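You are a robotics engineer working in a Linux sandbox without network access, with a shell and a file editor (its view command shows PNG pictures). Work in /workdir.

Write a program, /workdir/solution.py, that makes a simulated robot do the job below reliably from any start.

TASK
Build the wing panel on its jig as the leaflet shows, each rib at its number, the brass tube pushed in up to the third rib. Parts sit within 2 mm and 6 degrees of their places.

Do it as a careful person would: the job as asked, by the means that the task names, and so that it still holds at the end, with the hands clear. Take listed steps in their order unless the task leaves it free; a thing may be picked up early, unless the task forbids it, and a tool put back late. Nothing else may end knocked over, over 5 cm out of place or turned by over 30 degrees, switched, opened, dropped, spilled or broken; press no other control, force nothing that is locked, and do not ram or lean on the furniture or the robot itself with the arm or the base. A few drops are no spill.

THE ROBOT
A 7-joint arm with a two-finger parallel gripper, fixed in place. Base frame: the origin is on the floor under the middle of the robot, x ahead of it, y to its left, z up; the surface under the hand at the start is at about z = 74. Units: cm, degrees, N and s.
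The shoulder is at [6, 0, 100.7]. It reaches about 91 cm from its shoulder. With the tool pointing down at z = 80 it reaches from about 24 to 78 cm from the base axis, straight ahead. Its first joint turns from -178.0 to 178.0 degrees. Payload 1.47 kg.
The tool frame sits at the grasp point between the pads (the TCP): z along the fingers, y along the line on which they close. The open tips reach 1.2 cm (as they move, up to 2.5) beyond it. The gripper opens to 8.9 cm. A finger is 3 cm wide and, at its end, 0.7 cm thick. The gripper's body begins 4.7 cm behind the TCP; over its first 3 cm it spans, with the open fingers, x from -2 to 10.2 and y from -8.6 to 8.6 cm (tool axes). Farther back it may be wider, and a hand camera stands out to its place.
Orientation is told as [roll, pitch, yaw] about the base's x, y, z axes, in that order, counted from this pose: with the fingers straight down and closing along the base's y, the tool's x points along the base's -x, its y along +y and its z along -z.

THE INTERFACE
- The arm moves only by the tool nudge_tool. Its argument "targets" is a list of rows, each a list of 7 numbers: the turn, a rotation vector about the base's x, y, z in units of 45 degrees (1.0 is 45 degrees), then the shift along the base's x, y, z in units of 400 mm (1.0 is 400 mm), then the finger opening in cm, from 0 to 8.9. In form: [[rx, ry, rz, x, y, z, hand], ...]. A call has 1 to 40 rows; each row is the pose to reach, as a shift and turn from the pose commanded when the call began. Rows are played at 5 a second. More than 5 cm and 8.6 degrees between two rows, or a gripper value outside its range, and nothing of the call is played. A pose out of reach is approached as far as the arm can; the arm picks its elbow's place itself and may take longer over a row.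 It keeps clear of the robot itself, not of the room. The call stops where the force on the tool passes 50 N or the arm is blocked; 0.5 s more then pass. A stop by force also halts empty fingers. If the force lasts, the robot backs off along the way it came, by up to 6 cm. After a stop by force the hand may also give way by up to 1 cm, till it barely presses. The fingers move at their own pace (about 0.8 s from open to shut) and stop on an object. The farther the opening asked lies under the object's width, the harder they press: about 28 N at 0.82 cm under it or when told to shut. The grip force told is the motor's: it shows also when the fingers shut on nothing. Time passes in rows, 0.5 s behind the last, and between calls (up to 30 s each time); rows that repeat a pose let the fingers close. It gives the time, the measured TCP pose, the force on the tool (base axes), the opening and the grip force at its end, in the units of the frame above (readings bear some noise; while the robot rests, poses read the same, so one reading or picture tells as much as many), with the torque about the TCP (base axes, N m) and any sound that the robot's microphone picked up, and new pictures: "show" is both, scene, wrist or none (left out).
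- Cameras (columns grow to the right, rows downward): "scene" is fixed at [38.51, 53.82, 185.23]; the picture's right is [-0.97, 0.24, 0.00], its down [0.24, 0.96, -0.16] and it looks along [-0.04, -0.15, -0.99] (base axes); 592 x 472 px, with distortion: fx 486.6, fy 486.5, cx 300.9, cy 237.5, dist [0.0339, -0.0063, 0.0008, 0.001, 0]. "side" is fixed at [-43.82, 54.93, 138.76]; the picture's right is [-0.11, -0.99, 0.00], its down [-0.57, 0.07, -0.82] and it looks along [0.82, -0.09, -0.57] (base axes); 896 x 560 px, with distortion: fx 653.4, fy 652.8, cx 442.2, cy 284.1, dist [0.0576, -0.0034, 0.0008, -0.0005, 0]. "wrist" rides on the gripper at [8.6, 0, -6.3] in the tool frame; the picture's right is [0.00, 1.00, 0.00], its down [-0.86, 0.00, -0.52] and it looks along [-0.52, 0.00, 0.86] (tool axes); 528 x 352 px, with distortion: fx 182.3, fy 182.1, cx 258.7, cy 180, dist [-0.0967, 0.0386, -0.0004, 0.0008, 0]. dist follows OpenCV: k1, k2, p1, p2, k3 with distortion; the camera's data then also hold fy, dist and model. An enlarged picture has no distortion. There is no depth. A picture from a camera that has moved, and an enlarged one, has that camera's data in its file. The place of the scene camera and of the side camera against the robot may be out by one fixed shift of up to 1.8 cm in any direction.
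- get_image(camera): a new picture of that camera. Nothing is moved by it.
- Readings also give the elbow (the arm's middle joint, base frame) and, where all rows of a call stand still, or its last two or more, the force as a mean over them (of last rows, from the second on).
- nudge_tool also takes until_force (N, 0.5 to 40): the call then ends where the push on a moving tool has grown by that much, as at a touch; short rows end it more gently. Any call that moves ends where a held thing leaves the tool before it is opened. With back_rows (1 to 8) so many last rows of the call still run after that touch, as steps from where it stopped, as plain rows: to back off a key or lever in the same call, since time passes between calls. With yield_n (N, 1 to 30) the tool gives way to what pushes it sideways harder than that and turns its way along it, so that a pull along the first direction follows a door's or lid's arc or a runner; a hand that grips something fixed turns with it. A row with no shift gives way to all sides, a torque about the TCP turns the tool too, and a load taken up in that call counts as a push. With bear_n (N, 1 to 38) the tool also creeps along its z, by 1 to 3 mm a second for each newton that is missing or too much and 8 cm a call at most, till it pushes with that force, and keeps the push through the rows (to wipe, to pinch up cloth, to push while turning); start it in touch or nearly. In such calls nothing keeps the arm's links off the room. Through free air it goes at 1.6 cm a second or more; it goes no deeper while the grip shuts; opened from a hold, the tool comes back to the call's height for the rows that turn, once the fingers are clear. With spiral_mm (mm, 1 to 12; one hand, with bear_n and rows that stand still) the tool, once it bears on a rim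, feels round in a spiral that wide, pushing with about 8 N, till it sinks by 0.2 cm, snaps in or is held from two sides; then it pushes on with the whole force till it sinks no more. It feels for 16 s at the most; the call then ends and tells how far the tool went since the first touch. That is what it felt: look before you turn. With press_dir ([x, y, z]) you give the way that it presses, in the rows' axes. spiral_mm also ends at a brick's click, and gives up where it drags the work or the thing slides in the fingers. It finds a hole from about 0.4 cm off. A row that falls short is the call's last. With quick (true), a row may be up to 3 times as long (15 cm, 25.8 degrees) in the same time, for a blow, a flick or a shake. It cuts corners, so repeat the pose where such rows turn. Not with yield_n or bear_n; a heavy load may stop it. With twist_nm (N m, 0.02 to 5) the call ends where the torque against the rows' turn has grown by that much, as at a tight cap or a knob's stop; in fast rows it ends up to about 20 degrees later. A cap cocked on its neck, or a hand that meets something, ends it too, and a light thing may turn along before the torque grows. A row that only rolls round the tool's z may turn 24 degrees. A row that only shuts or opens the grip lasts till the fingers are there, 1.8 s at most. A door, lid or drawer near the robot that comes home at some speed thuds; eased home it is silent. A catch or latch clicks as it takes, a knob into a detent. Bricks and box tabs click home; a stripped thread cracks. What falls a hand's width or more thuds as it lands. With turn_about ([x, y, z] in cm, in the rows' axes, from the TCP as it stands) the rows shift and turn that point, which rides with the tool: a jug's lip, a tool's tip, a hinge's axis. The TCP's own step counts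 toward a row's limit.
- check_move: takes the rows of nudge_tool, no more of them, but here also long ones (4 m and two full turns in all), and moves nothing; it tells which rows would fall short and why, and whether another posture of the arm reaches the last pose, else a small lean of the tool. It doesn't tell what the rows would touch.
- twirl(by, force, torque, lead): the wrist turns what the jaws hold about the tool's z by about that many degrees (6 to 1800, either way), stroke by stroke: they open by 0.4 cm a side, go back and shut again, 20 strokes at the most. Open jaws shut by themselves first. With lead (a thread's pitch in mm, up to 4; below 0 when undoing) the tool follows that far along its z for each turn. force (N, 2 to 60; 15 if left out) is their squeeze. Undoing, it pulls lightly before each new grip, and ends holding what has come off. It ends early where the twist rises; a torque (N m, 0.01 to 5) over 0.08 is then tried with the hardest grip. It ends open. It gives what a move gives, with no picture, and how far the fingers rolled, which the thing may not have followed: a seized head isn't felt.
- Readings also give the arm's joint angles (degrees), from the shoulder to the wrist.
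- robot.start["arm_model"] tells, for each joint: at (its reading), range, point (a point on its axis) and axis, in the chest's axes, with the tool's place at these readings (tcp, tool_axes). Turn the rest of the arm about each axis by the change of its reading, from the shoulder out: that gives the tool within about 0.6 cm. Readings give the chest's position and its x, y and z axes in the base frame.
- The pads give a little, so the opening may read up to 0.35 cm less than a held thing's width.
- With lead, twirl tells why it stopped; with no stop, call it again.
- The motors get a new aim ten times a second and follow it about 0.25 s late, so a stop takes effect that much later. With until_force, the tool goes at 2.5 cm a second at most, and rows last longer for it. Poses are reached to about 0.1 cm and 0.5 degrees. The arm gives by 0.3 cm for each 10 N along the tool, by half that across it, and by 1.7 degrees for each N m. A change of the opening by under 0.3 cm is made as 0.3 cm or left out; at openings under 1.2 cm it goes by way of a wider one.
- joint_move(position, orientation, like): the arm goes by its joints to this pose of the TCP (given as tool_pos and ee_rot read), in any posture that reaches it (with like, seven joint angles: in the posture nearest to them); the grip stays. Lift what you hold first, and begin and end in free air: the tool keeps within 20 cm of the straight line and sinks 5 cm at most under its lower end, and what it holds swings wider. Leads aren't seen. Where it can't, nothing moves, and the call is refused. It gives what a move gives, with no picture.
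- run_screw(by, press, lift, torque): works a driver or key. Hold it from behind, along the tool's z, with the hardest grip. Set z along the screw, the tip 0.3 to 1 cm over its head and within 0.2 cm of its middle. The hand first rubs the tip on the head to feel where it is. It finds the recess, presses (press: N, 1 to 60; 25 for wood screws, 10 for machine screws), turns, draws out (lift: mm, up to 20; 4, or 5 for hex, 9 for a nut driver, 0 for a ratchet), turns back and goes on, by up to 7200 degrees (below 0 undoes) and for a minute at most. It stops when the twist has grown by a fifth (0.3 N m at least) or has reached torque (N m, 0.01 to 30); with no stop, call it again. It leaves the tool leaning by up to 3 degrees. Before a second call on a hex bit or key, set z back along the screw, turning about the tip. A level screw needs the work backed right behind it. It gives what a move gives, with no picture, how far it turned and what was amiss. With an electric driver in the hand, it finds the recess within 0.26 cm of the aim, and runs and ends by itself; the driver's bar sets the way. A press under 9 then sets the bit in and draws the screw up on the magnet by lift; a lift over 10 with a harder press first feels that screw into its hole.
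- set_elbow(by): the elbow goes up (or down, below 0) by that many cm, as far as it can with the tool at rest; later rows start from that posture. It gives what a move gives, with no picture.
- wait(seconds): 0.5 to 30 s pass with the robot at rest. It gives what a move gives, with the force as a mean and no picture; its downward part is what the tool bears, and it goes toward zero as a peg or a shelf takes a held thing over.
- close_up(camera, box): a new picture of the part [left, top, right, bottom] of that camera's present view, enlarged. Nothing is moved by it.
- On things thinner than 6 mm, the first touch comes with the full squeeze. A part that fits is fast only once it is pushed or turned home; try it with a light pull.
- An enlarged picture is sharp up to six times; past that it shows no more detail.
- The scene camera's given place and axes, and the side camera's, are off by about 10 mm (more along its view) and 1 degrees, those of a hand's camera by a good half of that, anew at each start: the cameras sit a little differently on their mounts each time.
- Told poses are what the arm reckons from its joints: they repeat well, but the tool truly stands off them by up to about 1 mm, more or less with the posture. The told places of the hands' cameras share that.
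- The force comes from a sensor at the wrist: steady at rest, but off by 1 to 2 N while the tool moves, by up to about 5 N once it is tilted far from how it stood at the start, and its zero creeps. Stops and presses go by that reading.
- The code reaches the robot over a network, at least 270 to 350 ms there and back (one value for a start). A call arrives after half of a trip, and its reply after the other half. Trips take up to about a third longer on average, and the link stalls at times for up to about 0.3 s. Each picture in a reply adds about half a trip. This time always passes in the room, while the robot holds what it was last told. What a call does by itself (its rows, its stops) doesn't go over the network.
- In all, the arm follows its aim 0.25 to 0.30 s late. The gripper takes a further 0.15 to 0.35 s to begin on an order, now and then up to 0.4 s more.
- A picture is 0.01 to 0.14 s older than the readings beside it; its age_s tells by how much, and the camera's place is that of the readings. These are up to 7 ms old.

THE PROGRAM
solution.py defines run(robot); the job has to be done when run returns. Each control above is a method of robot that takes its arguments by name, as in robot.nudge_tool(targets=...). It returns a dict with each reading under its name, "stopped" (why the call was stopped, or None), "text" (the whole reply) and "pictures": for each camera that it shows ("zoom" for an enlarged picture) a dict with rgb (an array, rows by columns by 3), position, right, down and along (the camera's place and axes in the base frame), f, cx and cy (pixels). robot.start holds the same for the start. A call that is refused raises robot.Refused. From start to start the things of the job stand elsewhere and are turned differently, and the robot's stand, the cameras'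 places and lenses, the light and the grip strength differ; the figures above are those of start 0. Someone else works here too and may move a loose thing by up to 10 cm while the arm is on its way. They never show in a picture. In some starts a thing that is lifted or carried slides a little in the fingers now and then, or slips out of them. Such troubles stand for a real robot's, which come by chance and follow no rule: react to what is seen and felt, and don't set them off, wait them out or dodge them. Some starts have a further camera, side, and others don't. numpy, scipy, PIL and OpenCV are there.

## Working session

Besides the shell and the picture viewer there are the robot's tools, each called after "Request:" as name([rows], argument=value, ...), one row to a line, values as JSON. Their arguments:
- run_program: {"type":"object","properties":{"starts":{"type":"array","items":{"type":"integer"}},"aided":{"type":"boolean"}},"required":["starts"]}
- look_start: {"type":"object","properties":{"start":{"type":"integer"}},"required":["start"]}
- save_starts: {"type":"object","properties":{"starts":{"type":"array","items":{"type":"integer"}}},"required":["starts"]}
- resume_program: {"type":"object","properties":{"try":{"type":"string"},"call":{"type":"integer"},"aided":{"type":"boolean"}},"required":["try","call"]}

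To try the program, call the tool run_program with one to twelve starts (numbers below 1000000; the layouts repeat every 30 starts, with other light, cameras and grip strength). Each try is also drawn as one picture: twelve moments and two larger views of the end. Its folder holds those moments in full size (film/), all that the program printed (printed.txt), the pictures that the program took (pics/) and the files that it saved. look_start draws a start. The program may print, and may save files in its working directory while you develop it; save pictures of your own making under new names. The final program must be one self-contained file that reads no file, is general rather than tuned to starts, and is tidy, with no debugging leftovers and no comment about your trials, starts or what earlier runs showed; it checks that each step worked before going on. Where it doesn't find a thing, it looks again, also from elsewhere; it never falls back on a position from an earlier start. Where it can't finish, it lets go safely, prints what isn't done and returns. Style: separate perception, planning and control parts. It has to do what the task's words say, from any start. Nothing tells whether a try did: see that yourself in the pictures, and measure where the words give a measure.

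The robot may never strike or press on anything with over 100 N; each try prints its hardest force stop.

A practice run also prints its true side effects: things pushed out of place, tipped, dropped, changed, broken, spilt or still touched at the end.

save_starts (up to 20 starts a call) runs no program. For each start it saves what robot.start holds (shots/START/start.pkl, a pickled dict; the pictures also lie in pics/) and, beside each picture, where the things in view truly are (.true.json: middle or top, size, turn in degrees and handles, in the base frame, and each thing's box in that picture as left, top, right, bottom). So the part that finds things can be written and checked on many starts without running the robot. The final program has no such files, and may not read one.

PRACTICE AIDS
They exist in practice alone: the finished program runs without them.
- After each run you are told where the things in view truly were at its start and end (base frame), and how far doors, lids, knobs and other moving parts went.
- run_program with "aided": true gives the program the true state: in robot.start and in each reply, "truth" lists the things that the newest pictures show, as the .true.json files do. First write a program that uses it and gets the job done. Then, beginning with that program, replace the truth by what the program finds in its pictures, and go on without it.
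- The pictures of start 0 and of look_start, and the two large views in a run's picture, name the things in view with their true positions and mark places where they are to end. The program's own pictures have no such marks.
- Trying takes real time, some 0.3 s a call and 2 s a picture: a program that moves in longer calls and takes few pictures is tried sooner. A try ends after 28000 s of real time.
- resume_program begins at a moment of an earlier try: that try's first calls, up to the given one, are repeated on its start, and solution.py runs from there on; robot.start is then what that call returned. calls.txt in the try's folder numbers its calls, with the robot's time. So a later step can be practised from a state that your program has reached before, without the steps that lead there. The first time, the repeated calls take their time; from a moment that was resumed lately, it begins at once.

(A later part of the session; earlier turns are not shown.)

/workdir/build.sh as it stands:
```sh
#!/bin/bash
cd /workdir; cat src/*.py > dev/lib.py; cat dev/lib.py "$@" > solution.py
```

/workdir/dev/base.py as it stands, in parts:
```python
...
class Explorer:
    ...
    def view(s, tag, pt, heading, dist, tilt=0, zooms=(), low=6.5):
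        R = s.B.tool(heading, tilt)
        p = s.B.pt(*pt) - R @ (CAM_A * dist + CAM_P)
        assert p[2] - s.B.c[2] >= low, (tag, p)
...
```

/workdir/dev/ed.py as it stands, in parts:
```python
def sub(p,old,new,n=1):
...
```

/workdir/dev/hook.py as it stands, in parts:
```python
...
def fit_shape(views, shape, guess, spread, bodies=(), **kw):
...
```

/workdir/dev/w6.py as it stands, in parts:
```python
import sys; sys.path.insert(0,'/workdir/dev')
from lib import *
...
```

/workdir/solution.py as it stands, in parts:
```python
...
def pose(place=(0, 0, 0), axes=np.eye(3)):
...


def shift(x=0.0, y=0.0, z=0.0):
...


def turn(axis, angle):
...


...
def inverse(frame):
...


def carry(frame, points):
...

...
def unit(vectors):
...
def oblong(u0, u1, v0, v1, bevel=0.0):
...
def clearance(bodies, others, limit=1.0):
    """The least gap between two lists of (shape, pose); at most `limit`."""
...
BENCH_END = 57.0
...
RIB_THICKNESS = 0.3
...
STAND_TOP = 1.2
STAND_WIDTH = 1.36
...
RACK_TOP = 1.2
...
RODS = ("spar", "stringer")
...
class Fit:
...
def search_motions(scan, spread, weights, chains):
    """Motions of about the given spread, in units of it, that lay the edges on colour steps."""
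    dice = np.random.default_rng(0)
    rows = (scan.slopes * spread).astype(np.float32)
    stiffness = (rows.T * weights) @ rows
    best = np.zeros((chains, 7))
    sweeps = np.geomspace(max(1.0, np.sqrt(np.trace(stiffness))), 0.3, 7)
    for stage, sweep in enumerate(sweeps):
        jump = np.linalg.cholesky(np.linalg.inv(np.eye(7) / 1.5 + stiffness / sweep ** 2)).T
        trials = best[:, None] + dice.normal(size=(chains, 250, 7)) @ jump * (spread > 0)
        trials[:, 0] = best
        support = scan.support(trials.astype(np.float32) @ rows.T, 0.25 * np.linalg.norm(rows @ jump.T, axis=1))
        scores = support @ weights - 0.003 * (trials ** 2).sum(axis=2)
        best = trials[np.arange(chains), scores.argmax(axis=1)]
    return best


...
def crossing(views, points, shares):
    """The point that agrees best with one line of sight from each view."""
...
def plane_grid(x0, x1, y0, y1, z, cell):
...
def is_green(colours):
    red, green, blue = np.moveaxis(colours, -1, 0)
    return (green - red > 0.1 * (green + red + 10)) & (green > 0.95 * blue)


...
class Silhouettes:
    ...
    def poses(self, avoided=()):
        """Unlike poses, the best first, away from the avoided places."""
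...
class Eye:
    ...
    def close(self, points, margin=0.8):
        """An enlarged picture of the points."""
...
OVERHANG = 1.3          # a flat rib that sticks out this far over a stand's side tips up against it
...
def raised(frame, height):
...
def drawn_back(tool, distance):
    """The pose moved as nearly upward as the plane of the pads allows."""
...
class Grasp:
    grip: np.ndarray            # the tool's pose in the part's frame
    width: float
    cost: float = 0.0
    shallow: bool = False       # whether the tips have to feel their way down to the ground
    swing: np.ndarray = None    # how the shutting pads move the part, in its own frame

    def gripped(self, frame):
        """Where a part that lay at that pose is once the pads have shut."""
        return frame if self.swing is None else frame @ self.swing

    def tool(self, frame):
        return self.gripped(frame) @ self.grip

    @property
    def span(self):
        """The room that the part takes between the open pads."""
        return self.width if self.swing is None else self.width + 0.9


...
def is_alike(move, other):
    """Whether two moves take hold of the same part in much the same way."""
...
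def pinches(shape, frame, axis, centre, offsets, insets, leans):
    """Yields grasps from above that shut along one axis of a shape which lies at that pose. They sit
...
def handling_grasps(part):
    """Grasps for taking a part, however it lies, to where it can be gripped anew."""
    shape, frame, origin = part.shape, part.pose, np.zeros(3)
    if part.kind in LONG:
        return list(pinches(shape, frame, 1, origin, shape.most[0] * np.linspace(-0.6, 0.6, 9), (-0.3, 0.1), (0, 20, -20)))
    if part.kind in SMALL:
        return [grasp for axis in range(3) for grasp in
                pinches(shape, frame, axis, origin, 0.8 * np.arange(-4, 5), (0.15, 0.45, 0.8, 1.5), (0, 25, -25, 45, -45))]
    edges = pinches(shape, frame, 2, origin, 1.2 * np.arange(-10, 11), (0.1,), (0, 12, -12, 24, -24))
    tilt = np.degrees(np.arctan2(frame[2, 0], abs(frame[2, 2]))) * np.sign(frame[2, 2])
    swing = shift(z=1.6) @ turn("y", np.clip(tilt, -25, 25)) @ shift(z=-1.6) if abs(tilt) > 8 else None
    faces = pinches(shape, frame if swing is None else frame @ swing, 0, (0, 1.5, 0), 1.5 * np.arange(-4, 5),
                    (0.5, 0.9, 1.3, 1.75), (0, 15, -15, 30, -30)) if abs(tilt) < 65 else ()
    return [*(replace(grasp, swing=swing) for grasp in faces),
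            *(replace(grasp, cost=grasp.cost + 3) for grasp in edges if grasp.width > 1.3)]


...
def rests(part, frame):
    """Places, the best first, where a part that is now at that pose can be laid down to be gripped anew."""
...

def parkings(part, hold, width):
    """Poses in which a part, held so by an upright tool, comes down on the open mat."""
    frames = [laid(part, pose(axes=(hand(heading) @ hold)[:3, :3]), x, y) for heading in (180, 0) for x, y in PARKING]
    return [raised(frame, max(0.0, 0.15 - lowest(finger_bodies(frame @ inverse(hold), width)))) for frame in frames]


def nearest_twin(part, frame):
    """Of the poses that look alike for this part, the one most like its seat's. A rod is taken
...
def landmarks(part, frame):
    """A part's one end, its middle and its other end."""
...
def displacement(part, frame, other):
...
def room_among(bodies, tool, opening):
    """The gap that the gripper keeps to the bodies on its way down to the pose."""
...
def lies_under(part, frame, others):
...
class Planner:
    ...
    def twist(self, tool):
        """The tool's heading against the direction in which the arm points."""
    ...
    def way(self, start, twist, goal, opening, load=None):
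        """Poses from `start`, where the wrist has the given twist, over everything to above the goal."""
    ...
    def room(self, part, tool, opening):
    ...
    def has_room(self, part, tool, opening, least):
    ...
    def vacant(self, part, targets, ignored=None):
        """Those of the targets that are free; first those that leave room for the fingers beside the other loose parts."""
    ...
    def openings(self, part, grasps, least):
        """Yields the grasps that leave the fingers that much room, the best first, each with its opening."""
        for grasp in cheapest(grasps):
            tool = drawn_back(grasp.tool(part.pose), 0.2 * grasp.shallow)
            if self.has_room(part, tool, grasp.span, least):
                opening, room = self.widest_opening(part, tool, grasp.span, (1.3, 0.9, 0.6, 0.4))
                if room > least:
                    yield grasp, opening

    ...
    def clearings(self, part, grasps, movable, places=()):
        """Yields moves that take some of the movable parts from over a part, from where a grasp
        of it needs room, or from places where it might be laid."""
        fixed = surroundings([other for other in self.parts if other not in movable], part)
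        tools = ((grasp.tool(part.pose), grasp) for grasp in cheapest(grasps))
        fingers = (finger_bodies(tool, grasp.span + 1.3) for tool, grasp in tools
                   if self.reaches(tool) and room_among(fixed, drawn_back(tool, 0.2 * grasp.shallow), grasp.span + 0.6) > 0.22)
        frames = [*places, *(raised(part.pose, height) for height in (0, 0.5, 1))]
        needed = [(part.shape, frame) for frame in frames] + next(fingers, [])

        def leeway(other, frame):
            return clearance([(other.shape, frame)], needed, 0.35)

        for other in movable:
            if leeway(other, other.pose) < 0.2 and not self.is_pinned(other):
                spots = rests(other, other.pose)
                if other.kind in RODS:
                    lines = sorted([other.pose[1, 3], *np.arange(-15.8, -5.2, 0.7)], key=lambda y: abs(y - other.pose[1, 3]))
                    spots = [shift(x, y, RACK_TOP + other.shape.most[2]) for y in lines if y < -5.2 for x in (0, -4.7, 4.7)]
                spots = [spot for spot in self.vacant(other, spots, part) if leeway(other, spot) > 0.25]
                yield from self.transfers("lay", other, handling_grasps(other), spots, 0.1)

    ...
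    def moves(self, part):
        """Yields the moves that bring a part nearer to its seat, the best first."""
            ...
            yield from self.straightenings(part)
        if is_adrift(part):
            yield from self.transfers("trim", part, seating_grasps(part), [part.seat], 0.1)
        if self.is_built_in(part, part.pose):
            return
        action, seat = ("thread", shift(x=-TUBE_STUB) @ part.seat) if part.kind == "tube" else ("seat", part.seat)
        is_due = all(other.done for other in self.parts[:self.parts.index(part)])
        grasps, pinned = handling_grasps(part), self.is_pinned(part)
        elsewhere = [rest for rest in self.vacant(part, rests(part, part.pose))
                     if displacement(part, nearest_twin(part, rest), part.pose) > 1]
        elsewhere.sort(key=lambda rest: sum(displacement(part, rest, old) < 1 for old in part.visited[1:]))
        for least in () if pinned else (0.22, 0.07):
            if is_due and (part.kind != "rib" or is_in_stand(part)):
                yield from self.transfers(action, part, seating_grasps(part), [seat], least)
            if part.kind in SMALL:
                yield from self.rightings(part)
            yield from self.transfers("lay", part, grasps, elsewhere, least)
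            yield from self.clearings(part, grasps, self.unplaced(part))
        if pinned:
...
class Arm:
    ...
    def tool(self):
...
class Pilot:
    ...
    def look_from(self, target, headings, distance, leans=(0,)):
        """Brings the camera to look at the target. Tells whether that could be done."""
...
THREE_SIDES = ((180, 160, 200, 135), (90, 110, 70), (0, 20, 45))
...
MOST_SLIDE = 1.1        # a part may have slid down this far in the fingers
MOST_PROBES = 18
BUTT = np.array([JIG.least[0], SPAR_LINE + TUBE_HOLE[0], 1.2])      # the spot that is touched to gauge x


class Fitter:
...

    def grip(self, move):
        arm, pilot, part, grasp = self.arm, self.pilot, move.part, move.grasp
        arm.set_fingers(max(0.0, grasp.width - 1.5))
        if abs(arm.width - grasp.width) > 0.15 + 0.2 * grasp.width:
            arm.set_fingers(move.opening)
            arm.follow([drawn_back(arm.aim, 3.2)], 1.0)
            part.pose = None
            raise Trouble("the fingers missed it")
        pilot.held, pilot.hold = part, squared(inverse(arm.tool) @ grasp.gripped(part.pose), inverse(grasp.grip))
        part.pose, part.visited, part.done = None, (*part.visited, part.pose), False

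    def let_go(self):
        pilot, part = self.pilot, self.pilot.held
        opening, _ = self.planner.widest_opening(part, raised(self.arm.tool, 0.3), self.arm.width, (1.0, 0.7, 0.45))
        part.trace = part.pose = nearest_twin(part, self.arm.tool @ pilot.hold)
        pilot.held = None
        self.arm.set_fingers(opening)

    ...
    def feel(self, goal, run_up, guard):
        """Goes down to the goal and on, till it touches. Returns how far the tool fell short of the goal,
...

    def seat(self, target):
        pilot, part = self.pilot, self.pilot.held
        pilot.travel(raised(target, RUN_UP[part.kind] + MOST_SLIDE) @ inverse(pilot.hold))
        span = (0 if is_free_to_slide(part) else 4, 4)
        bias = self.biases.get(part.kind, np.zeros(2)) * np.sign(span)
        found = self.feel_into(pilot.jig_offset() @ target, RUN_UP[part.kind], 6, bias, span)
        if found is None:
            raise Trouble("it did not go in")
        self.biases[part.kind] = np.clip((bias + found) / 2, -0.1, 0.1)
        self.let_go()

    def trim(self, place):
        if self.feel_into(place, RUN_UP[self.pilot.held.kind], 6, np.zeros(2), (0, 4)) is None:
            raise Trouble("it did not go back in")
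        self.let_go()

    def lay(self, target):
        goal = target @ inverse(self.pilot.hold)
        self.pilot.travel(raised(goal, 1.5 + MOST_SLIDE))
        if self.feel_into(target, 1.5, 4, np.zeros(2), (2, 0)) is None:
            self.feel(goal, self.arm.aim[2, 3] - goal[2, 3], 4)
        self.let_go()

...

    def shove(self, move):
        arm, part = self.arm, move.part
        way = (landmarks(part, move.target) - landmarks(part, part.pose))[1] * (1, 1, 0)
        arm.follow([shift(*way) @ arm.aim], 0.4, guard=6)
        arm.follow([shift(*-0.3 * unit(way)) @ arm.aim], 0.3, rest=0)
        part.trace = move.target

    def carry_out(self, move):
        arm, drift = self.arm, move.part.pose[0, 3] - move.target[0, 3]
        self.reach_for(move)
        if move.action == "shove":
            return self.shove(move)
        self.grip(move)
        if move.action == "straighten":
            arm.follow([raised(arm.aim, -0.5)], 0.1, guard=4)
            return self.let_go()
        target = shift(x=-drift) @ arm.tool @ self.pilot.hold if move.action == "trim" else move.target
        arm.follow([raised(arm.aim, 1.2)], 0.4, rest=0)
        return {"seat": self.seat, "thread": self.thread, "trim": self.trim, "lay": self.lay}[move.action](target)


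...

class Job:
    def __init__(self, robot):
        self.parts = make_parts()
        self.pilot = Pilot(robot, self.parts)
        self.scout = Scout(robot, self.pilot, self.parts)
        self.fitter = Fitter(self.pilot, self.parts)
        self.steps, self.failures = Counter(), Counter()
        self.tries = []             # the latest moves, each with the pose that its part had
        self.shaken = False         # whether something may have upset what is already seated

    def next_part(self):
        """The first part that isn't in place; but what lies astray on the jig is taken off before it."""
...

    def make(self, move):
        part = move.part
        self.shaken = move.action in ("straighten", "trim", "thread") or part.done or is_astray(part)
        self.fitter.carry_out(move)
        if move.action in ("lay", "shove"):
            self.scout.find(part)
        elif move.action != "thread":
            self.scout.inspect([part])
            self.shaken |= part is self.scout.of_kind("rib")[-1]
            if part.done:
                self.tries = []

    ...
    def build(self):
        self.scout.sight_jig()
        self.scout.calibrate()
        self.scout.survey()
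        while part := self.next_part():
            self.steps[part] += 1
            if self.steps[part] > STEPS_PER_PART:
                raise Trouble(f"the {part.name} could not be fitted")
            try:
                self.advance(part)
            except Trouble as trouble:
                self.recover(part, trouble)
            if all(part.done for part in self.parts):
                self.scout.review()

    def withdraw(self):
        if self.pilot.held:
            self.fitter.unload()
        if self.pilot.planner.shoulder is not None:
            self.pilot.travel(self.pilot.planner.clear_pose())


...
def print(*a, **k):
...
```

```bash
cd /workdir; grep -n "SLOTTED\|TOUCH\|PRINT\|MOVE rib W2" runs/027_start21/debug.txt | head -50 | cut -c1-220
```

```text
1:[18]   move TOUCH at [-0.02  7.02  3.2 ] togo [ 0.02 -0.02 -1.1 ] f [-0.1 -0.1  0.8] w 0.0
24:[81]   move TOUCH at [-0.05  3.28  4.51] togo [-0.01 -0.01 -0.96] f [ 0.2 -0.1  0.5] w 0.6
40:[113]   move TOUCH at [-15.73   6.02   5.33] togo [-0.07 -0.05 -0.96] f [ 0.1 -0.4  0.8] w 0.28
45:[122] MOVE rib W2 seat from [-30.7   2.    0.6  -0.1   0.1  -0. ] grip [-0.   1.7  3. ] hd 90 tilt [10.  0.  0.] op 1.6
48:[141]   move TOUCH at [-11.25   5.04   6.53] togo [-0.02  0.01 -1.94] f [-0.1  0.1  1.1] w 0.28
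49:[143]   SLOTTED False
50:[146]   move TOUCH at [-11.25   5.06   6.91] togo [-0.02  0.06 -2.32] f [ 0.1 -0.9  0.9] w 0.28
51:[151]   move TOUCH at [-11.28   5.03   6.53] togo [-0.06  0.02 -1.94] f [2.4 0.1 0.8] w 0.33
52:[156]   move TOUCH at [-11.18   5.02   6.51] togo [-0.01  0.02 -1.92] f [-0.4 -0.6  0.9] w 0.28
53:[159]   move TOUCH at [-11.27   4.99   6.48] togo [ 0.   -0.02 -1.89] f [-0.  -0.4  0.9] w 0.28
54:[164]   move TOUCH at [-11.29   5.18   7.05] togo [-0.06 -0.05 -2.46] f [ 0.3 -0.4  0.5] w 0.28
55:[168]   move TOUCH at [-11.21   5.08   6.83] togo [ 0.02  0.05 -2.24] f [-0.1 -0.5  0.5] w 0.28
56:[173]   move TOUCH at [-11.3    5.04   6.53] togo [-0.05 -0.08 -1.94] f [2.7 0.3 1.2] w 0.33
57:[178]   move TOUCH at [-11.23   5.04   6.53] togo [ 0.04 -0.08 -1.94] f [ 0.1 -0.5  1.4] w 0.28
58:[183]   move TOUCH at [-11.3    5.18   7.04] togo [ 0.03  0.02 -2.45] f [ 0.2 -0.8  0.6] w 0.28
59:[188]   move TOUCH at [-11.28   5.07   6.87] togo [-0.14 -0.03 -2.28] f [ 0.1 -0.8  0.2] w 0.33
60:[193]   move TOUCH at [-11.17   5.01   6.5 ] togo [ 0.06  0.03 -1.91] f [-1.1  0.   0.9] w 0.28
61:[198]   move TOUCH at [-11.31   5.24   7.11] togo [-0.04 -0.04 -2.52] f [ 0.3 -0.   0.9] w 0.28
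62:[203]   move TOUCH at [-11.19   5.16   6.97] togo [ 0.    0.04 -2.38] f [-0.2 -0.6  0.4] w 0.28
63:[208]   move TOUCH at [-11.3    5.23   7.03] togo [-0.13 -0.1  -2.44] f [ 0.6 -0.6  0.5] w 0.28
64:[213]   move TOUCH at [-11.25   4.94   6.53] togo [-0.02 -0.05 -1.94] f [ 0.1 -0.3  0.7] w 0.33
65:[218]   move TOUCH at [-11.17   5.08   6.49] togo [ 0.06  0.04 -1.9 ] f [-1.3 -0.1  0.6] w 0.33
66:[223]   move TOUCH at [-11.48   5.02   7.2 ] togo [ 0.05 -0.06 -2.61] f [-0.3  0.1  0.6] w 0.28
67:[224] PRINT rib W2: it did not go in
68:[230]   move TOUCH at [30.77  3.72  4.75] togo [-0.07 -0.03 -2.16] f [-0.1 -0.7  0.6] w 0.28
69:[232]   move TOUCH at [30.82  3.7   4.92] togo [0.3  0.02 0.08] f [-0.8  0.   0. ] w 0.33
70:[233]   move TOUCH at [30.63  3.69  5.08] togo [-0.21  0.03 -0.08] f [ 0.8 -0.4  0.1] w 0.33
71:[235]   move TOUCH at [30.77  3.78  4.75] togo [ 0.01 -0.06 -0.75] f [-0.  -0.3  0.7] w 0.28
72:[235]   SLOTTED True
92:[271] MOVE rib W2 seat from [30.7  2.   0.6 -0.4  0.1 -0.1] grip [-0.   2.7  2.8] hd 90 tilt [-0.  0.  0.] op 1.6
96:[290]   move TOUCH at [-11.23   6.03   5.41] togo [-0.05 -0.01 -1.02] f [ 0.2 -0.1  0.7] w 0.28
104:[317]   move TOUCH at [-6.76  4.09  5.76] togo [-0.01 -0.01 -0.94] f [0.4 0.1 0.9] w 0.28
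113:[345]   move TOUCH at [-2.22  6.02  5.3 ] togo [-0.06 -0.02 -0.95] f [ 0.4 -0.2  0.7] w 0.28
122:[373]   move TOUCH at [2.27 5.84 5.53] togo [-0.03 -0.02 -0.96] f [0.8 0.1 0.8] w 0.28
131:[400]   move TOUCH at [6.76 6.07 5.37] togo [-0.03 -0.03 -0.98] f [ 0.4 -0.4  1. ] w 0.28
146:[464]   move TOUCH at [11.22  5.13  7.18] togo [ 0.03 -0.08 -2.29] f [-0.  -0.8  1. ] w 0.28
147:[466]   move TOUCH at [11.3   5.11  7.47] togo [ 0.27  0.03 -0.04] f [-1.  -0.1  0.4] w 0.33
148:[467]   move TOUCH at [11.17  5.13  7.47] togo [-0.31 -0.   -0.04] f [1.1 0.1 0. ] w 0.33
149:[469]   move TOUCH at [11.24  5.11  7.16] togo [-0.02  0.02 -0.73] f [ 1.  -0.7  1.1] w 0.33
150:[469]   SLOTTED True
159:[495]   move TOUCH at [15.79  6.03  5.41] togo [-0.03 -0.05 -1.02] f [ 0.3 -0.4  0.9] w 0.28
190:[548]   move TOUCH at [-0.46  5.44  6.91] togo [-0.06 -0.05 -1.74] f [0.  0.3 0.7] w 2.0
191:[553]   move TOUCH at [-0.61  5.49  6.93] togo [ 0.09 -0.02 -1.76] f [ 0.5 -0.4  1.2] w 2.0
192:[558]   move TOUCH at [-0.46  5.43  6.88] togo [ 0.02 -0.04 -1.71] f [ 0.4 -0.1  0.7] w 2.0
193:[563]   move TOUCH at [-0.62  5.46  6.9 ] togo [ 0.02 -0.07 -1.73] f [0.  0.1 0.9] w 2.0
194:[568]   move TOUCH at [-0.59  5.42  6.9 ] togo [ 0.07 -0.11 -1.73] f [ 0.1 -0.3  1.1] w 2.0
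195:[573]   move TOUCH at [-0.51  5.59  7.  ] togo [ 0.07 -0.12 -1.83] f [ 0.1 -0.1  0.8] w 2.0
196:[578]   move TOUCH at [-0.67  5.49  7.81] togo [ 0.07 -0.01 -2.64] f [ 0.2 -0.5  1.5] w 2.0
197:[583]   move TOUCH at [-0.5   5.37  6.86] togo [ 0.06 -0.06 -1.69] f [ 0.1 -0.2  0.9] w 2.0
198:[588]   move TOUCH at [-0.63  5.37  6.88] togo [ 0.03 -0.05 -1.71] f [ 0.4 -0.2  1.3] w 2.0
```

```bash
cd /workdir; ./build.sh; python3 -m pyflakes solution.py 2>&1 | head; awk 'length>120' solution.py | wc -l; awk 'length>120 {print FILENAME":"FNR": "length}' src/*.py | tr '\n' ' '; echo; python3 - <<'E'
import ast,re,collections
src=open('/workdir/solution.py').read()
t=ast.parse(src)
names=collections.Counter(re.findall(r'[A-Za-z_][A-Za-z_0-9]*',src))
for n in ast.walk(t):
    if isinstance(n,(ast.FunctionDef,ast.ClassDef)) and names[n.name]<2: print('unused def',n.name)
    if isinstance(n,ast.Assign):
        for tg in n.targets:
            for x in ast.walk(tg):
                if isinstance(x,ast.Name) and names[x.id]<2: print('unused name',x.id)
                if isinstance(x,ast.Attribute) and names[x.attr]<2: print('unused attr',x.attr)
for f in ast.walk(t):
    if isinstance(f,ast.FunctionDef):
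        loads={x.id for x in ast.walk(f) if isinstance(x,ast.Name) and isinstance(x.ctx,ast.Load)}
        stores={x.id for x in ast.walk(f) if isinstance(x,ast.Name) and isinstance(x.ctx,ast.Store)}|{a.arg for a in f.args.args}
        u=stores-loads-{'_','self'}
        if u: print(f.name,u)
E
grep -n "bevel\|oblong(" solution.py | cut -c1-150
```

```text
python3.13: No module named pyflakes
29
src/20_kit.py:44: 123 src/20_kit.py:52: 121 src/30_track.py:96: 133 src/30_track.py:131: 126 src/30_track.py:236: 123 src/35_find.py:25: 123 src/35_find.py:155: 121 src/35_find.py:167: 132 src/35_find.py:171: 131 src/35_find.py:187: 126 src/35_find.py:194: 126 src/35_find.py:250: 133 src/35_find.py:279: 123 src/50_plan.py:145: 123 src/50_plan.py:148: 123 src/50_plan.py:205: 125 src/50_plan.py:309: 124 src/50_plan.py:415: 123 src/50_plan.py:418: 123 src/50_plan.py:422: 130 src/50_plan.py:438: 126 src/50_plan.py:439: 123 src/50_plan.py:464: 127 src/50_plan.py:475: 125 src/50_plan.py:476: 124 src/50_plan.py:490: 126 src/60_control.py:182: 126 src/70_scout.py:100: 127 src/80_job.py:252: 122 
unused def run
search_motions {'stage'}
likeness {'green'}
96:def oblong(u0, u1, v0, v1, bevel=0.0):
97:    if not bevel:
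99:    return [(u0 + bevel, v0), (u1 - bevel, v0), (u1, v0 + bevel), (u1, v1 - bevel),
100:            (u1 - bevel, v1), (u0 + bevel, v1), (u0, v1 - bevel), (u0, v0 + bevel)]
183:    return Prism("xyz", oblong(x0, x1, y0, y1), z0, z1)
319:    return Shape([Prism("yzx", oblong(-side / 2, side / 2, -side / 2, side / 2), -18, 18)], 0.15)
324:    window = [oblong(-1.18, 1.18, -0.63, 0.63)]
325:    return Shape([Prism("xyz", oblong(-2.6, 2.6, -1, 1), 0.25, 0.55, window),
326:                  Prism("xyz", oblong(-2.05, 2.05, -1, 1), -0.55, 0.25, window)], 0.1)
346:        prisms.append(Prism("xyz", oblong(side * 18.3 - 0.25, side * 18.3 + 0.25, 2.58, 4.02), JIG_TOP, 3.27))
```

```bash
cd /workdir; cp solution.py /tmp/before.py; awk 'length>120 {print FILENAME":"FNR": "$0}' src/*.py; cat dev/ed.py
```

```text
src/20_kit.py:44:     crest = np.vstack([[(-4.0, 1.69), (-3.3, 2.03), (-2.4, 2.21), (-1.4, 2.35)], np.c_[aft * tail, 2.4 - 2 * aft ** 1.72]])
src/20_kit.py:52:     back = [[tuple(corner)] for corner in crest if all(abs(corner[0] - y) > width / 2 + 0.11 for y, _, width in notches)]
src/30_track.py:96:         colours = np.mean([np.vstack([view.colours(part) for view, part in zip(self.views, np.split(line + k * along[:, None], cuts))
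src/30_track.py:131:         places = self.across[span] + self.STEP * np.clip((after - before) / (2 * (2 * at - before - after) + 1e-6), -0.5, 0.5)
src/30_track.py:236:     return Fit(pose(crossing(views, [fit.pose[:3, 3] for fit in fits], shares), axes), shares.sum() / max(count, 1), count)
src/35_find.py:25:         scores = cv2.filter2D(evidence.astype(np.float32), -1, template.astype(np.float32), borderType=cv2.BORDER_CONSTANT)
src/35_find.py:155:         areas = [np.abs(np.einsum("nij,ni->nj", axes, unit(view.camera[:3, 3] - places))) @ faces for view in self.views]
src/35_find.py:167:         return np.where(paired, (first + second) / 2, first) + along * self.dice.normal(size=(count, 1)) * self.size.max() / 8, axes
src/35_find.py:171:         cells = np.vstack([plane_grid(-BENCH_END, BENCH_END, -18.5, 24.0, z, 0.3).reshape(-1, 3) for z in np.arange(-1.3, 7, 0.4)])
src/35_find.py:187:             axes = np.repeat(axes, 30, axis=0) @ Rotation.from_rotvec(steps[..., 3:].reshape(-1, 3), degrees=True).as_matrix()
src/35_find.py:194:             if scores[k] > 0.08 and all(np.abs(carry(frame - other, self.part.shape.corners)).max() > 0.7 for other in found):
src/35_find.py:250:     leans = [turn("x", angle) for angle in (-36, -18, 18, 36)] + [turn("y", angle) for angle in (-72, -54, -36, -18, 18, 36, 54, 72)]
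src/35_find.py:279:         if tries := [fit_shape(views, part.shape, frame, spread, bodies, chains=12) for frame in silhouettes.poses()[:14]]:
src/50_plan.py:145:         return list(pinches(shape, frame, 1, origin, shape.most[0] * np.linspace(-0.6, 0.6, 9), (-0.3, 0.1), (0, 20, -20)))
src/50_plan.py:148:                 pinches(shape, frame, axis, origin, 0.8 * np.arange(-4, 5), (0.15, 0.45, 0.8, 1.5), (0, 25, -25, 45, -45))]
src/50_plan.py:205:         tipping = [shift(x + side * (STAND_WIDTH / 2 + OVERHANG), 3.3, STAND_TOP + RIB_THICKNESS / 2) @ turn("y", -90 * side)
src/50_plan.py:309:     lattice = [first + 0.08 * np.array(steps) for steps in itertools.product(*(range(-count, count + 1) for count in span))]
src/50_plan.py:415:         return lies_under(part, part.pose, [other for other in self.parts if other is not part and other.pose is not None])
src/50_plan.py:418:         """Those of the targets that are free; first those that leave room for the fingers beside the other loose parts."""
src/50_plan.py:422:         return [target for room, target in sorted(gaps, key=lambda pair: -pair[0]) if room > (0.2 if part.kind == "rib" else 2.1)]
src/50_plan.py:438:             for target in self.vacant(part, parkings(part, inverse(grasp.grip), grasp.width)) if targets is None else targets:
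src/50_plan.py:439:                 if self.has_room(part, drawn_back(target @ grasp.grip, 0.2 * grasp.shallow), grasp.width + 0.5, least / 2):
src/50_plan.py:464:                    if self.reaches(tool) and room_among(fixed, drawn_back(tool, 0.2 * grasp.shallow), grasp.span + 0.6) > 0.22)
src/50_plan.py:475:                     lines = sorted([other.pose[1, 3], *np.arange(-15.8, -5.2, 0.7)], key=lambda y: abs(y - other.pose[1, 3]))
src/50_plan.py:476:                     spots = [shift(x, y, RACK_TOP + other.shape.most[2]) for y in lines if y < -5.2 for x in (0, -4.7, 4.7)]
src/50_plan.py:490:                     and (not grasps or any(self.has_room(part, drawn_back(grasp.tool(frames[0]), 0.2), grasp.span + 0.9, 0.22)
src/60_control.py:182:         onward = self.planner.way(there, self.planner.twist(there), goal, grasp.width, (move.part.shape, inverse(grasp.grip)))
src/70_scout.py:100:         return [self.eye.close(points, margin) for headings in THREE_SIDES if self.pilot.look_from(middle, headings, distance)]
src/80_job.py:252:         fresh = (move for move in self.pilot.planner.moves(part) if not any(is_alike(move, old) for old, _ in self.tries))
def sub(p,old,new,n=1):
    p={'P':'src/50_plan.py','C':'src/60_control.py','S':'src/70_scout.py','J':'src/80_job.py','F':'src/35_find.py','T':'src/30_track.py','K':'src/20_kit.py','G':'src/10_geometry.py','H':'src/00_head.py'}.get(p,p)
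    s=open('/workdir/'+p).read(); assert s.count(old)==n,(p,old,s.count(old)); open('/workdir/'+p,'w').write(s.replace(old,new))
```

```bash
cd /workdir/dev; cat > /tmp/tidy.py <<'E'
import sys; sys.path.insert(0,'/workdir/dev')
from ed import sub
# geometry
sub('G','''def oblong(u0, u1, v0, v1, bevel=0.0):
    if not bevel:
        return [(u0, v0), (u1, v0), (u1, v1), (u0, v1)]
    return [(u0 + bevel, v0), (u1 - bevel, v0), (u1, v0 + bevel), (u1, v1 - bevel),
            (u1 - bevel, v1), (u0 + bevel, v1), (u0, v1 - bevel), (u0, v0 + bevel)]
''','''def oblong(u0, u1, v0, v1):
    return [(u0, v0), (u1, v0), (u1, v1), (u0, v1)]
''')
# kit
sub('K','''    crest = np.vstack([[(-4.0, 1.69), (-3.3, 2.03), (-2.4, 2.21), (-1.4, 2.35)], np.c_[aft * tail, 2.4 - 2 * aft ** 1.72]])
''','''    brow = [(-4.0, 1.69), (-3.3, 2.03), (-2.4, 2.21), (-1.4, 2.35)]
    crest = np.vstack([brow, np.c_[aft * tail, 2.4 - 2 * aft ** 1.72]])
''')
sub('K','''    back = [[tuple(corner)] for corner in crest if all(abs(corner[0] - y) > width / 2 + 0.11 for y, _, width in notches)]
''','''    back = [[tuple(corner)] for corner in crest
            if all(abs(corner[0] - y) > width / 2 + 0.11 for y, _, width in notches)]
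''')
# track
sub('T','''        colours = np.mean([np.vstack([view.colours(part) for view, part in zip(self.views, np.split(line + k * along[:, None], cuts))
                                      if len(part)]) for k in (-2, -1, 0, 1, 2)], axis=0)
''','''        lanes = [zip(self.views, np.split(line + k * along[:, None], cuts)) for k in (-2, -1, 0, 1, 2)]
        colours = np.mean([np.vstack([view.colours(part) for view, part in lane if len(part)]) for lane in lanes], axis=0)
''')
sub('T','''        colours = np.mean([np.vstack([view.colours(part) for view, part in lane if len(part)]) for lane in lanes], axis=0)
''','''        samples = [np.vstack([view.colours(pixels) for view, pixels in lane if len(pixels)]) for lane in lanes]
        colours = np.mean(samples, axis=0)
''')
sub('T','''        places = self.across[span] + self.STEP * np.clip((after - before) / (2 * (2 * at - before - after) + 1e-6), -0.5, 0.5)
''','''        summit = np.clip((after - before) / (2 * (2 * at - before - after) + 1e-6), -0.5, 0.5)
        places = self.across[span] + self.STEP * summit
''')
sub('T','''    return Fit(pose(crossing(views, [fit.pose[:3, 3] for fit in fits], shares), axes), shares.sum() / max(count, 1), count)
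''','''    place = crossing(views, [fit.pose[:3, 3] for fit in fits], shares)
    return Fit(pose(place, axes), shares.sum() / max(count, 1), count)
''')
sub('T','''    sweeps = np.geomspace(max(1.0, np.sqrt(np.trace(stiffness))), 0.3, 7)
    for stage, sweep in enumerate(sweeps):
''','''    for sweep in np.geomspace(max(1.0, np.sqrt(np.trace(stiffness))), 0.3, 7):
''')
# find
sub('F','''        scores = cv2.filter2D(evidence.astype(np.float32), -1, template.astype(np.float32), borderType=cv2.BORDER_CONSTANT)
''','''        scores = cv2.filter2D(np.float32(evidence), -1, np.float32(template), borderType=cv2.BORDER_CONSTANT)
''')
sub('F','''    red, green, blue = np.moveaxis(colours, -1, 0)
    foreign''','''    red, _, blue = np.moveaxis(colours, -1, 0)
    foreign''')
sub('F','''        areas = [np.abs(np.einsum("nij,ni->nj", axes, unit(view.camera[:3, 3] - places))) @ faces for view in self.views]
''','''        sights = [unit(view.camera[:3, 3] - places) for view in self.views]
        areas = [np.abs(np.einsum("nij,ni->nj", axes, sight)) @ faces for sight in sights]
''')
sub('F','''        return np.where(paired, (first + second) / 2, first) + along * self.dice.normal(size=(count, 1)) * self.size.max() / 8, axes
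''','''        slide = along * self.dice.normal(size=(count, 1)) * self.size.max() / 8
        return np.where(paired, (first + second) / 2, first) + slide, axes
''')
sub('F','''        cells = np.vstack([plane_grid(-BENCH_END, BENCH_END, -18.5, 24.0, z, 0.3).reshape(-1, 3) for z in np.arange(-1.3, 7, 0.4)])
''','''        layers = [plane_grid(-BENCH_END, BENCH_END, -18.5, 24.0, z, 0.3) for z in np.arange(-1.3, 7, 0.4)]
        cells = np.reshape(layers, (-1, 3))
''')
sub('F','''            axes = np.repeat(axes, 30, axis=0) @ Rotation.from_rotvec(steps[..., 3:].reshape(-1, 3), degrees=True).as_matrix()
''','''            spins = Rotation.from_rotvec(steps[..., 3:].reshape(-1, 3), degrees=True)
            axes = np.repeat(axes, 30, axis=0) @ spins.as_matrix()
''')
sub('F','''            if scores[k] > 0.08 and all(np.abs(carry(frame - other, self.part.shape.corners)).max() > 0.7 for other in found):
''','''            is_new = all(np.abs(carry(frame - other, self.part.shape.corners)).max() > 0.7 for other in found)
            if is_new and scores[k] > 0.08:
''')
sub('F','''    leans = [turn("x", angle) for angle in (-36, -18, 18, 36)] + [turn("y", angle) for angle in (-72, -54, -36, -18, 18, 36, 54, 72)]
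''','''    leans = [turn("x", angle) for angle in (-36, -18, 18, 36)]
    leans += [turn("y", angle) for angle in (-72, -54, -36, -18, 18, 36, 54, 72)]
''')
sub('F','''        if tries := [fit_shape(views, part.shape, frame, spread, bodies, chains=12) for frame in silhouettes.poses()[:14]]:
''','''        tries = [fit_shape(views, part.shape, frame, spread, bodies, chains=12) for frame in silhouettes.poses()[:14]]
        if tries:
''')
# plan
sub('P','''        return list(pinches(shape, frame, 1, origin, shape.most[0] * np.linspace(-0.6, 0.6, 9), (-0.3, 0.1), (0, 20, -20)))
''','''        offsets = shape.most[0] * np.linspace(-0.6, 0.6, 9)
        return list(pinches(shape, frame, 1, origin, offsets, (-0.3, 0.1), (0, 20, -20)))
''')
sub('P','''        return [grasp for axis in range(3) for grasp in
                pinches(shape, frame, axis, origin, 0.8 * np.arange(-4, 5), (0.15, 0.45, 0.8, 1.5), (0, 25, -25, 45, -45))]
''','''        offsets, insets, leans = 0.8 * np.arange(-4, 5), (0.15, 0.45, 0.8, 1.5), (0, 25, -25, 45, -45)
        return [grasp for axis in range(3) for grasp in pinches(shape, frame, axis, origin, offsets, insets, leans)]
''')
sub('P','''        tipping = [shift(x + side * (STAND_WIDTH / 2 + OVERHANG), 3.3, STAND_TOP + RIB_THICKNESS / 2) @ turn("y", -90 * side)
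                   for x in stands for side in (1, -1)]
''','''        aside, height = STAND_WIDTH / 2 + OVERHANG, STAND_TOP + RIB_THICKNESS / 2
        tipping = [shift(x + side * aside, 3.3, height) @ turn("y", -90 * side) for x in stands for side in (1, -1)]
''')
sub('P','''    lattice = [first + 0.08 * np.array(steps) for steps in itertools.product(*(range(-count, count + 1) for count in span))]
''','''    lattice = first + 0.08 * np.array(list(itertools.product(*(range(-count, count + 1) for count in span))))
''')
sub('P','''        return lies_under(part, part.pose, [other for other in self.parts if other is not part and other.pose is not None])
''','''        others = [other for other in self.parts if other is not part and other.pose is not None]
        return lies_under(part, part.pose, others)
''')
sub('P','''"""Those of the targets that are free; first those that leave room for the fingers beside the other loose parts."""''',
 '''"""Those of the targets that are free; first those that leave most room beside the other loose parts."""''')
sub('P','''        return [target for room, target in sorted(gaps, key=lambda pair: -pair[0]) if room > (0.2 if part.kind == "rib" else 2.1)]
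''','''        least = 0.2 if part.kind == "rib" else 2.1
        return [target for room, target in sorted(gaps, key=lambda pair: -pair[0]) if room > least]
''')
sub('P','''    @property
    def span(self):''','''    def hovering(self, frame):
        """The tool's pose as planned for: a shallow grasp goes the last bit by feel."""
        return drawn_back(frame, 0.2 * self.shallow)

    @property
    def span(self):''')
sub('P','''    def hovering(self, frame):
        """The tool's pose as planned for: a shallow grasp goes the last bit by feel."""
        return drawn_back(frame, 0.2 * self.shallow)
''','''    def short_of(self, tool):
        """How near to that pose the tool comes by measure; a shallow grasp goes the last bit by feel."""
        return drawn_back(tool, 0.2 * self.shallow)
''')
sub('P','''            tool = drawn_back(grasp.tool(part.pose), 0.2 * grasp.shallow)
''','''            tool = grasp.short_of(grasp.tool(part.pose))
''')
sub('P','''            for target in self.vacant(part, parkings(part, inverse(grasp.grip), grasp.width)) if targets is None else targets:
                if self.has_room(part, drawn_back(target @ grasp.grip, 0.2 * grasp.shallow), grasp.width + 0.5, least / 2):
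''','''            places = self.vacant(part, parkings(part, inverse(grasp.grip), grasp.width)) if targets is None else targets
            for target in places:
                if self.has_room(part, grasp.short_of(target @ grasp.grip), grasp.width + 0.5, least / 2):
''')
sub('P','''room_among(fixed, drawn_back(tool, 0.2 * grasp.shallow), grasp.span + 0.6) > 0.22)''','''room_among(fixed, grasp.short_of(tool), grasp.span + 0.6) > 0.22)''')
sub('P','''                spots = rests(other, other.pose)
                if other.kind in RODS:
                    lines = sorted([other.pose[1, 3], *np.arange(-15.8, -5.2, 0.7)], key=lambda y: abs(y - other.pose[1, 3]))
                    spots = [shift(x, y, RACK_TOP + other.shape.most[2]) for y in lines if y < -5.2 for x in (0, -4.7, 4.7)]
''','''                spots = sidings(other) if other.kind in RODS else rests(other, other.pose)
''')
sub('P','''def parkings(part, hold, width):''','''def sidings(rod):
    """Places on the rack, the nearest first, to which a rod can be moved out of the way."""
    lines = sorted([rod.pose[1, 3], *np.arange(-15.8, -5.2, 0.7)], key=lambda y: abs(y - rod.pose[1, 3]))
    return [shift(x, y, RACK_TOP + rod.shape.most[2]) for y in lines if y < -5.2 for x in (0, -4.7, 4.7)]


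def parkings(part, hold, width):''')
sub('P','''            if (np.abs(landmarks(part, frames[0])[1, :2]) < (BENCH_END - 5, 16)).all() \\
                    and clearance([(part.shape, raised(frame, 0.15)) for frame in frames], others, 0.1) > -0.06 \\
                    and (not grasps or any(self.has_room(part, drawn_back(grasp.tool(frames[0]), 0.2), grasp.span + 0.9, 0.22)
                                           for grasp in grasps)):
''','''            roomy = (self.has_room(part, drawn_back(grasp.tool(frames[0]), 0.2), grasp.span + 0.9, 0.22)
                     for grasp in grasps)
            if ((np.abs(landmarks(part, frames[0])[1, :2]) < (BENCH_END - 5, 16)).all()
                    and clearance([(part.shape, raised(frame, 0.15)) for frame in frames], others, 0.1) > -0.06
                    and (not grasps or any(roomy))):
''')
# control
sub('C','''        onward = self.planner.way(there, self.planner.twist(there), goal, grasp.width, (move.part.shape, inverse(grasp.grip)))
''','''        load = move.part.shape, inverse(grasp.grip)
        onward = self.planner.way(there, self.planner.twist(there), goal, grasp.width, load)
''')
sub('S','''        return [self.eye.close(points, margin) for headings in THREE_SIDES if self.pilot.look_from(middle, headings, distance)]
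''','''        return [self.eye.close(points, margin) for headings in THREE_SIDES
                if self.pilot.look_from(middle, headings, distance)]
''')
sub('J','''        fresh = (move for move in self.pilot.planner.moves(part) if not any(is_alike(move, old) for old, _ in self.tries))
''','''        moves = self.pilot.planner.moves(part)
        fresh = (move for move in moves if not any(is_alike(move, old) for old, _ in self.tries))
''')
# docstrings
sub('J','''    def grip(self, move):
''','''    def grip(self, move):
        """Shuts the fingers, and checks by their opening that they have the part."""
''')
sub('J','''    def let_go(self):
''','''    def let_go(self):
        """Opens the fingers as far as there is room."""
''')
sub('J','''    def seat(self, target):
''','''    def seat(self, target):
        """Sets the held part in its place on the jig."""
''')
sub('J','''    def trim(self, place):
''','''    def trim(self, place):
        """Sets a rod, just lifted from its notches, back into them."""
''')
sub('J','''    def lay(self, target):
''','''    def lay(self, target):
        """Lays the held part down, to be gripped anew or to be out of the way."""
''')
sub('J','''    def shove(self, move):
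''','''    def shove(self, move):
        """Slides a part along before the shut fingers."""
''')
sub('J','''class Job:
''','''class Job:
    """Works through the leaflet, and puts right what goes wrong on the way."""

''')
sub('J','''    def make(self, move):
''','''    def make(self, move):
        """Carries out a move, and measures where it has left the part."""
''')
sub('J','''    def withdraw(self):
''','''    def withdraw(self):
        """Leaves the hand empty and clear of the work."""
''')
# behaviour
sub('J','''        arm, drift = self.arm, move.part.pose[0, 3] - move.target[0, 3]
''','''        arm, drift = self.arm, move.part.pose[0, 3] - move.target[0, 3]
        drift -= np.clip(drift, -DRIFT_NOISE, DRIFT_NOISE)
''')
sub('J','''MOST_PROBES = 18
''','''MOST_PROBES = 18
DRIFT_NOISE = 0.05      # so much of a rod's drift along its notches is put down to the measuring
''')
sub('P','''        elsewhere = [rest for rest in self.vacant(part, rests(part, part.pose))
                     if displacement(part, nearest_twin(part, rest), part.pose) > 1]
''','''        elsewhere = [rest for rest in self.vacant(part, rests(part, part.pose))
                     if displacement(part, nearest_twin(part, rest), part.pose) > (0.3 if part.kind == "tube" else 1)]
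''')
sub('J','''        except Trouble as trouble:
            print(f"Stopped''','''        except (Trouble, robot.Refused) as trouble:
            print(f"Stopped''')
E
python3 /tmp/tidy.py && cd .. && ./build.sh && python3 -c "
import ast;ast.parse(open('solution.py').read())" && awk 'length>120 {print FILENAME":"FNR": "$0}' src/*.py; cat dev/hook.py | head -120; cat dev/w6.py
```

```text
# ---------------- development harness (not part of the final program)
import pickle as _pk, os as _os, sys as _sys, time as _time
np.set_printoptions(suppress=True, linewidth=220, precision=2)
_seen = []
def watch(truth):
    if _job is None or _job.pilot.planner.shoulder is None: return
    for t in truth:
        if not all(k in t for k in ('size', 'tilt', 'centre')) or t['name'] in ('wing board',): continue
        c = np.array(t['centre'], float); L = round(max(t['size']), 1)
        same = [o for o in _seen if o['name'] == t['name'] and abs(o['L'] - L) < .35]
        o = min(same, key=lambda o: np.linalg.norm(o['c'] - c), default=None)
        if o is None or (len(same) < 2 and ('spar' in t['name'] or 'stringer' in t['name']) and np.linalg.norm(o['c'] - c) > 1.5 and sum(x['name'] == t['name'] for x in truth) > 1):
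            _seen.append(dict(name=t['name'], L=L, c=c, tilt=t['tilt'])); continue
        d = np.linalg.norm(o['c'] - c)
        if d > .135 or abs(o['tilt'] - t['tilt']) >= 2:
            B = inverse(_job.pilot.arm.board)
            if not _job.pilot.held or (d < 1.0 and _job.pilot.held.kind != 'tube') or (t['name'] != 'joiner tube' and _job.pilot.held.kind == 'tube'): dbg('  WATCH', t['name'], L, carry(B, o['c']).round(2), '->', carry(B, c).round(2), 'tilt', o['tilt'], '->', t['tilt'])
            o.update(c=c, tilt=t['tilt'])
_job = None
class Spy:
    def __init__(s, robot, n=0):
        s._r = robot; s.start = robot.start; s.Refused = robot.Refused; s.n = n; s.clock = 0; s.last = None; s.truth = None
    def __getattr__(s, name):
        f = getattr(s._r, name)
        def call(**kw):
            s.n += 1; r = f(**kw); s.clock = r.get('clock', s.clock)
            if 'tool_pos' in r: s.last = {k: v for k, v in r.items() if k != 'pictures'}
            if r.get('truth'): s.truth = r['truth']; watch(r['truth'])
            for l in r['text'].split('\n'):
                if ('stopped' in l and 'as much as was asked' not in l) or 'sound' in l or 'heard' in l or ('reach' in l and 'every row' not in l) or 'fall short' in l or 'lean' in l or 'touch' in l or 'struck' in l: dbg('  !!', l[:200])
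            return r
        return call
_log = open('debug.txt', 'w'); _spy = None; _fits = []
def dbg(*a): print(f'[{_spy.n if _spy else 0}]', *a, file=_log, flush=True)
_print = print
def print(*a, **k):
    if 'file' in k or str(a[0]).startswith(('undone', 'GAVE', 'Stopped')): _print(*a, **k)
    if 'file' not in k: dbg('PRINT', *a)
def _pv(v):
    if not hasattr(v, 'vid'):
        _pv.k = getattr(_pv, 'k', 0) + 1; v.vid = _pv.k
        _os.makedirs('views', exist_ok=True); cv2.imwrite(f'views/{v.vid}.png', v.image.astype(np.uint8), [cv2.IMWRITE_PNG_COMPRESSION, 1])
    d = {k: x for k, x in v.__dict__.items() if k not in ('image', 'screens')}
    d['screens'] = [(_sn(s), f) for s, f in v.screens]
    return d
_names = {}
def _sn(s):
    for k, x in globals().items():
        if x is s: return k
    return _names.get(id(s), '?')
_fit0 = fit_shape; _quiet = 0
def fit_shape(views, shape, guess, spread, bodies=(), **kw):
    f = _fit0(views, shape, guess, spread, bodies, **kw); fr = _sys._getframe(1); who = fr.f_code.co_name
    if who == '<genexpr>': who = fr.f_back.f_code.co_name
    if who in ('fit_widening', 'fit_ends'): who = who[4:8] + '/' + fr.f_back.f_back.f_code.co_name
    if not _quiet and who not in ('find_jig', 'name_ribs', 'best_pose', 'fit_apart', '<listcomp>', 'max'):
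        _fits.append(dict(who=who, views=[_pv(v) for v in views], shape=_sn(shape), guess=guess, spread=spread, bodies=[(_sn(s), x) for s, x in bodies], pose=f.pose))
        dbg(f'  fit#{len(_fits)-1}', who, _sn(shape), 'd', step_of(inverse(guess) @ f.pose), 'm', round(f.match, 2), f.count)
    return f
_lo0 = locate
def locate(views, part, guess, bodies):
    global _quiet
    t = _time.process_time(); _quiet += 1
    try: f = _lo0(views, part, guess, bodies)
    finally: _quiet -= 1
    _fits.append(dict(who='locate', views=[_pv(v) for v in views], shape=_sn(part.shape), part=part.name, guess=guess, spread=None, bodies=[(_sn(s), x) for s, x in bodies], pose=guess if f is None else f))
    dbg(f'  fit#{len(_fits)-1} locate', part.name, 'guess', step_of(guess).round(1), '->', None if f is None else step_of(f).round(1), 't', round(_time.process_time() - t, 1)); return f
_si0 = Silhouettes.__init__
def _si(s, views, part, bodies):
    if not _quiet:
        _fits.append(dict(who='search', views=[_pv(v) for v in views], part=part.name, bodies=[(_sn(x), y) for x, y in bodies])); dbg(f'  fit#{len(_fits)-1} search', part.name)
    _si0(s, views, part, bodies)
Silhouettes.__init__ = _si
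_fo0 = Arm.follow
def _follow(s, poses, stride=4.0, guard=None, rest=1, **kw):
    r = _fo0(s, poses, stride, guard, rest, **kw)
    if (guard and not r) or np.abs(s.force).max() > 3: dbg('  move', 'ok' if r else 'TOUCH', 'at', s.tool[:3, 3], 'togo', poses[-1][:3, 3] - s.tool[:3, 3], 'f', s.force.round(1), 'w', s.width)
    return r
Arm.follow = _follow
_co0 = Fitter.carry_out
def _carry_out(s, m):
    t = m.grasp.tool(m.part.pose)
    dbg('MOVE', m.part.name, m.action if m.action == 'seat' else f'{m.action} to {step_of(m.target).round(1)}', 'from', step_of(m.part.pose).round(1), 'grip', m.grasp.grip[:3, 3].round(1), 'hd', round(split_heading(t)[0]), 'tilt', split_heading(t)[1].round(), 'op', round(m.opening, 1))
    return _co0(s, m)
Fitter.carry_out = _carry_out
_in0 = Job.advance
def _advance(s, part):
    checkpoint(s, f'{s.parts.index(part)}_{s.steps[part]}'); dbg('==', part.name, 'step', s.steps[part], 'clock', _spy.clock, 'cpu', round(_time.process_time()), 'joints', np.round(s.pilot.arm.joints)); _in0(s, part)
Job.advance = _advance
_su0 = Scout.survey
def _survey(s):
    checkpoint(_job, 'cal'); _su0(s); show_state(_job)
Scout.survey = _survey
def checkpoint(job, tag):
    a = job.pilot.arm; p = job.pilot
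    _pk.dump(dict(n=_spy.n, start={k: v for k, v in _spy.start.items()} if tag == 'cal' or not _os.path.exists('cp_cal.pkl') else 'cp_cal', board=a.board, aim=a._aim, opening=a.opening, mount=p.eye.mount, last=_spy.last,
                  parts=[(x.pose, x.trace, x.done) for x in job.parts], held=job.parts.index(p.held) if p.held else None, hold=p.hold, shaken=job.shaken, biases=job.fitter.biases), open(f'cp_{tag}.pkl', 'wb'))
    _pk.dump(_fits, open('fits.pkl', 'wb'))
    with open('cps.txt', 'a') as f: f.write(f'{tag} {_spy.n}\n')
def make_job(robot, cp=None):
    global _spy, _job
    _spy = Spy(robot)
    if cp:
        d = _pk.load(open('/workdir/runs/' + cp + '.pkl', 'rb')); _spy.n = d['n']
        _spy.start = _pk.load(open('/workdir/runs/' + cp.split('/')[0] + '/cp_cal.pkl', 'rb'))['start'] if d['start'] == 'cp_cal' else d['start']
    job = _job = Job(_spy); p = job.pilot
    for x in job.parts: _names.setdefault(id(x.shape), x.name)
    if cp:
        p.set_board(d['board']); p.arm._aim = d['aim']; p.arm.opening = d['opening']; p.eye.mount = d['mount']
        p.arm._read(d['last']); _spy.last = d['last']
        for x, v in zip(job.parts, d['parts']): x.pose, x.trace, x.done = v
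        job.shaken, job.fitter.biases = d['shaken'], d['biases']
        if d['held'] is not None: p.held, p.hold = job.parts[d['held']], d['hold']
    return job
def show_state(job):
    p = job.pilot
    dbg('board', step_of(p.arm.board), 'mount', step_of(inverse(p.eye.told_mount) @ p.eye.mount), 'shoulder', p.planner.shoulder)
    dbg('   ', *[f'{x.name}: {None if x.pose is None else step_of(x.pose).round(1)[:6 if x.kind in SMALL else 2]};' for x in job.parts])
def guarded(job, f):
import sys; sys.path.insert(0,'/workdir/dev')
from lib import *
import pickle,time
np.set_printoptions(precision=1,suppress=True)
d=pickle.load(open('/workdir/runs/025_start11/cp_cal.pkl','rb'))
for sh in ((5.2,-53.7),(10.2,-43.7),(16,-37),(21,-42),(1,-37),(0,-43.7),(-5,-42),(26,-37),(20,-48.7)):
    parts=make_parts(); pl=Planner(d['start']['arm_model'],parts); pl.shoulder=np.r_[sh,25.25]; out=[]; t=time.time()
    for p,x in zip(parts[1:9],(30.7,-30.7,-41.1,41.1,-25.5,35.9,-35.9,25.5)): p.pose=shift(x,2,.6)
    for k,y,z in ((0,-12.2,1.5),(13,-15.3,1.5),(11,-5.9,1.45),(12,-9.1,1.45)): parts[k].pose=shift(0,y,z)
    parts[14].pose=shift(*CRADLE); parts[9].pose=shift(50,-8,-.95); parts[10].pose=shift(50,3,-.1)
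    views=[pl.viewpoint(d['mount'],np.array(t_,float),h,r,l) for t_,h,r,l in [((-38.5,6,1.8),(180,160),19,(-10,0)),((-28,6,1.8),(180,160),19,(-10,0)),(CRADLE,(90,45),17,(0,)),*[((x,0,0),h,28,(0,)) for x in (43,-40) for h in THREE_SIDES],*[((50,3,0),h,17,(0,)) for h in THREE_SIDES],*[((-41,6,1),h,17,(0,)) for h in THREE_SIDES]]]
    for p in parts:
        m=next(pl.moves(p),None)
        out.append('NONE' if m is None else f"{m.action[0]}{np.linalg.norm(split_heading(m.grasp.tool(m.part.pose))[1]):.0f}")
        p.pose=p.seat; p.done=True
    for p in parts[11:14]:
        p.pose=shift(x=.2)@p.seat; p.done=False; m=next(pl.moves(p),None); out.append(f'{m.action}{m.grasp.grip[[0,2],3]}'); p.pose=p.seat; p.done=True
    print(sh,*out,'|',*['-' if v is None else f'{split_heading(v)[0]:.0f}/{np.linalg.norm(split_heading(v)[1]):.0f}' for v in views],round(time.time()-t))
```

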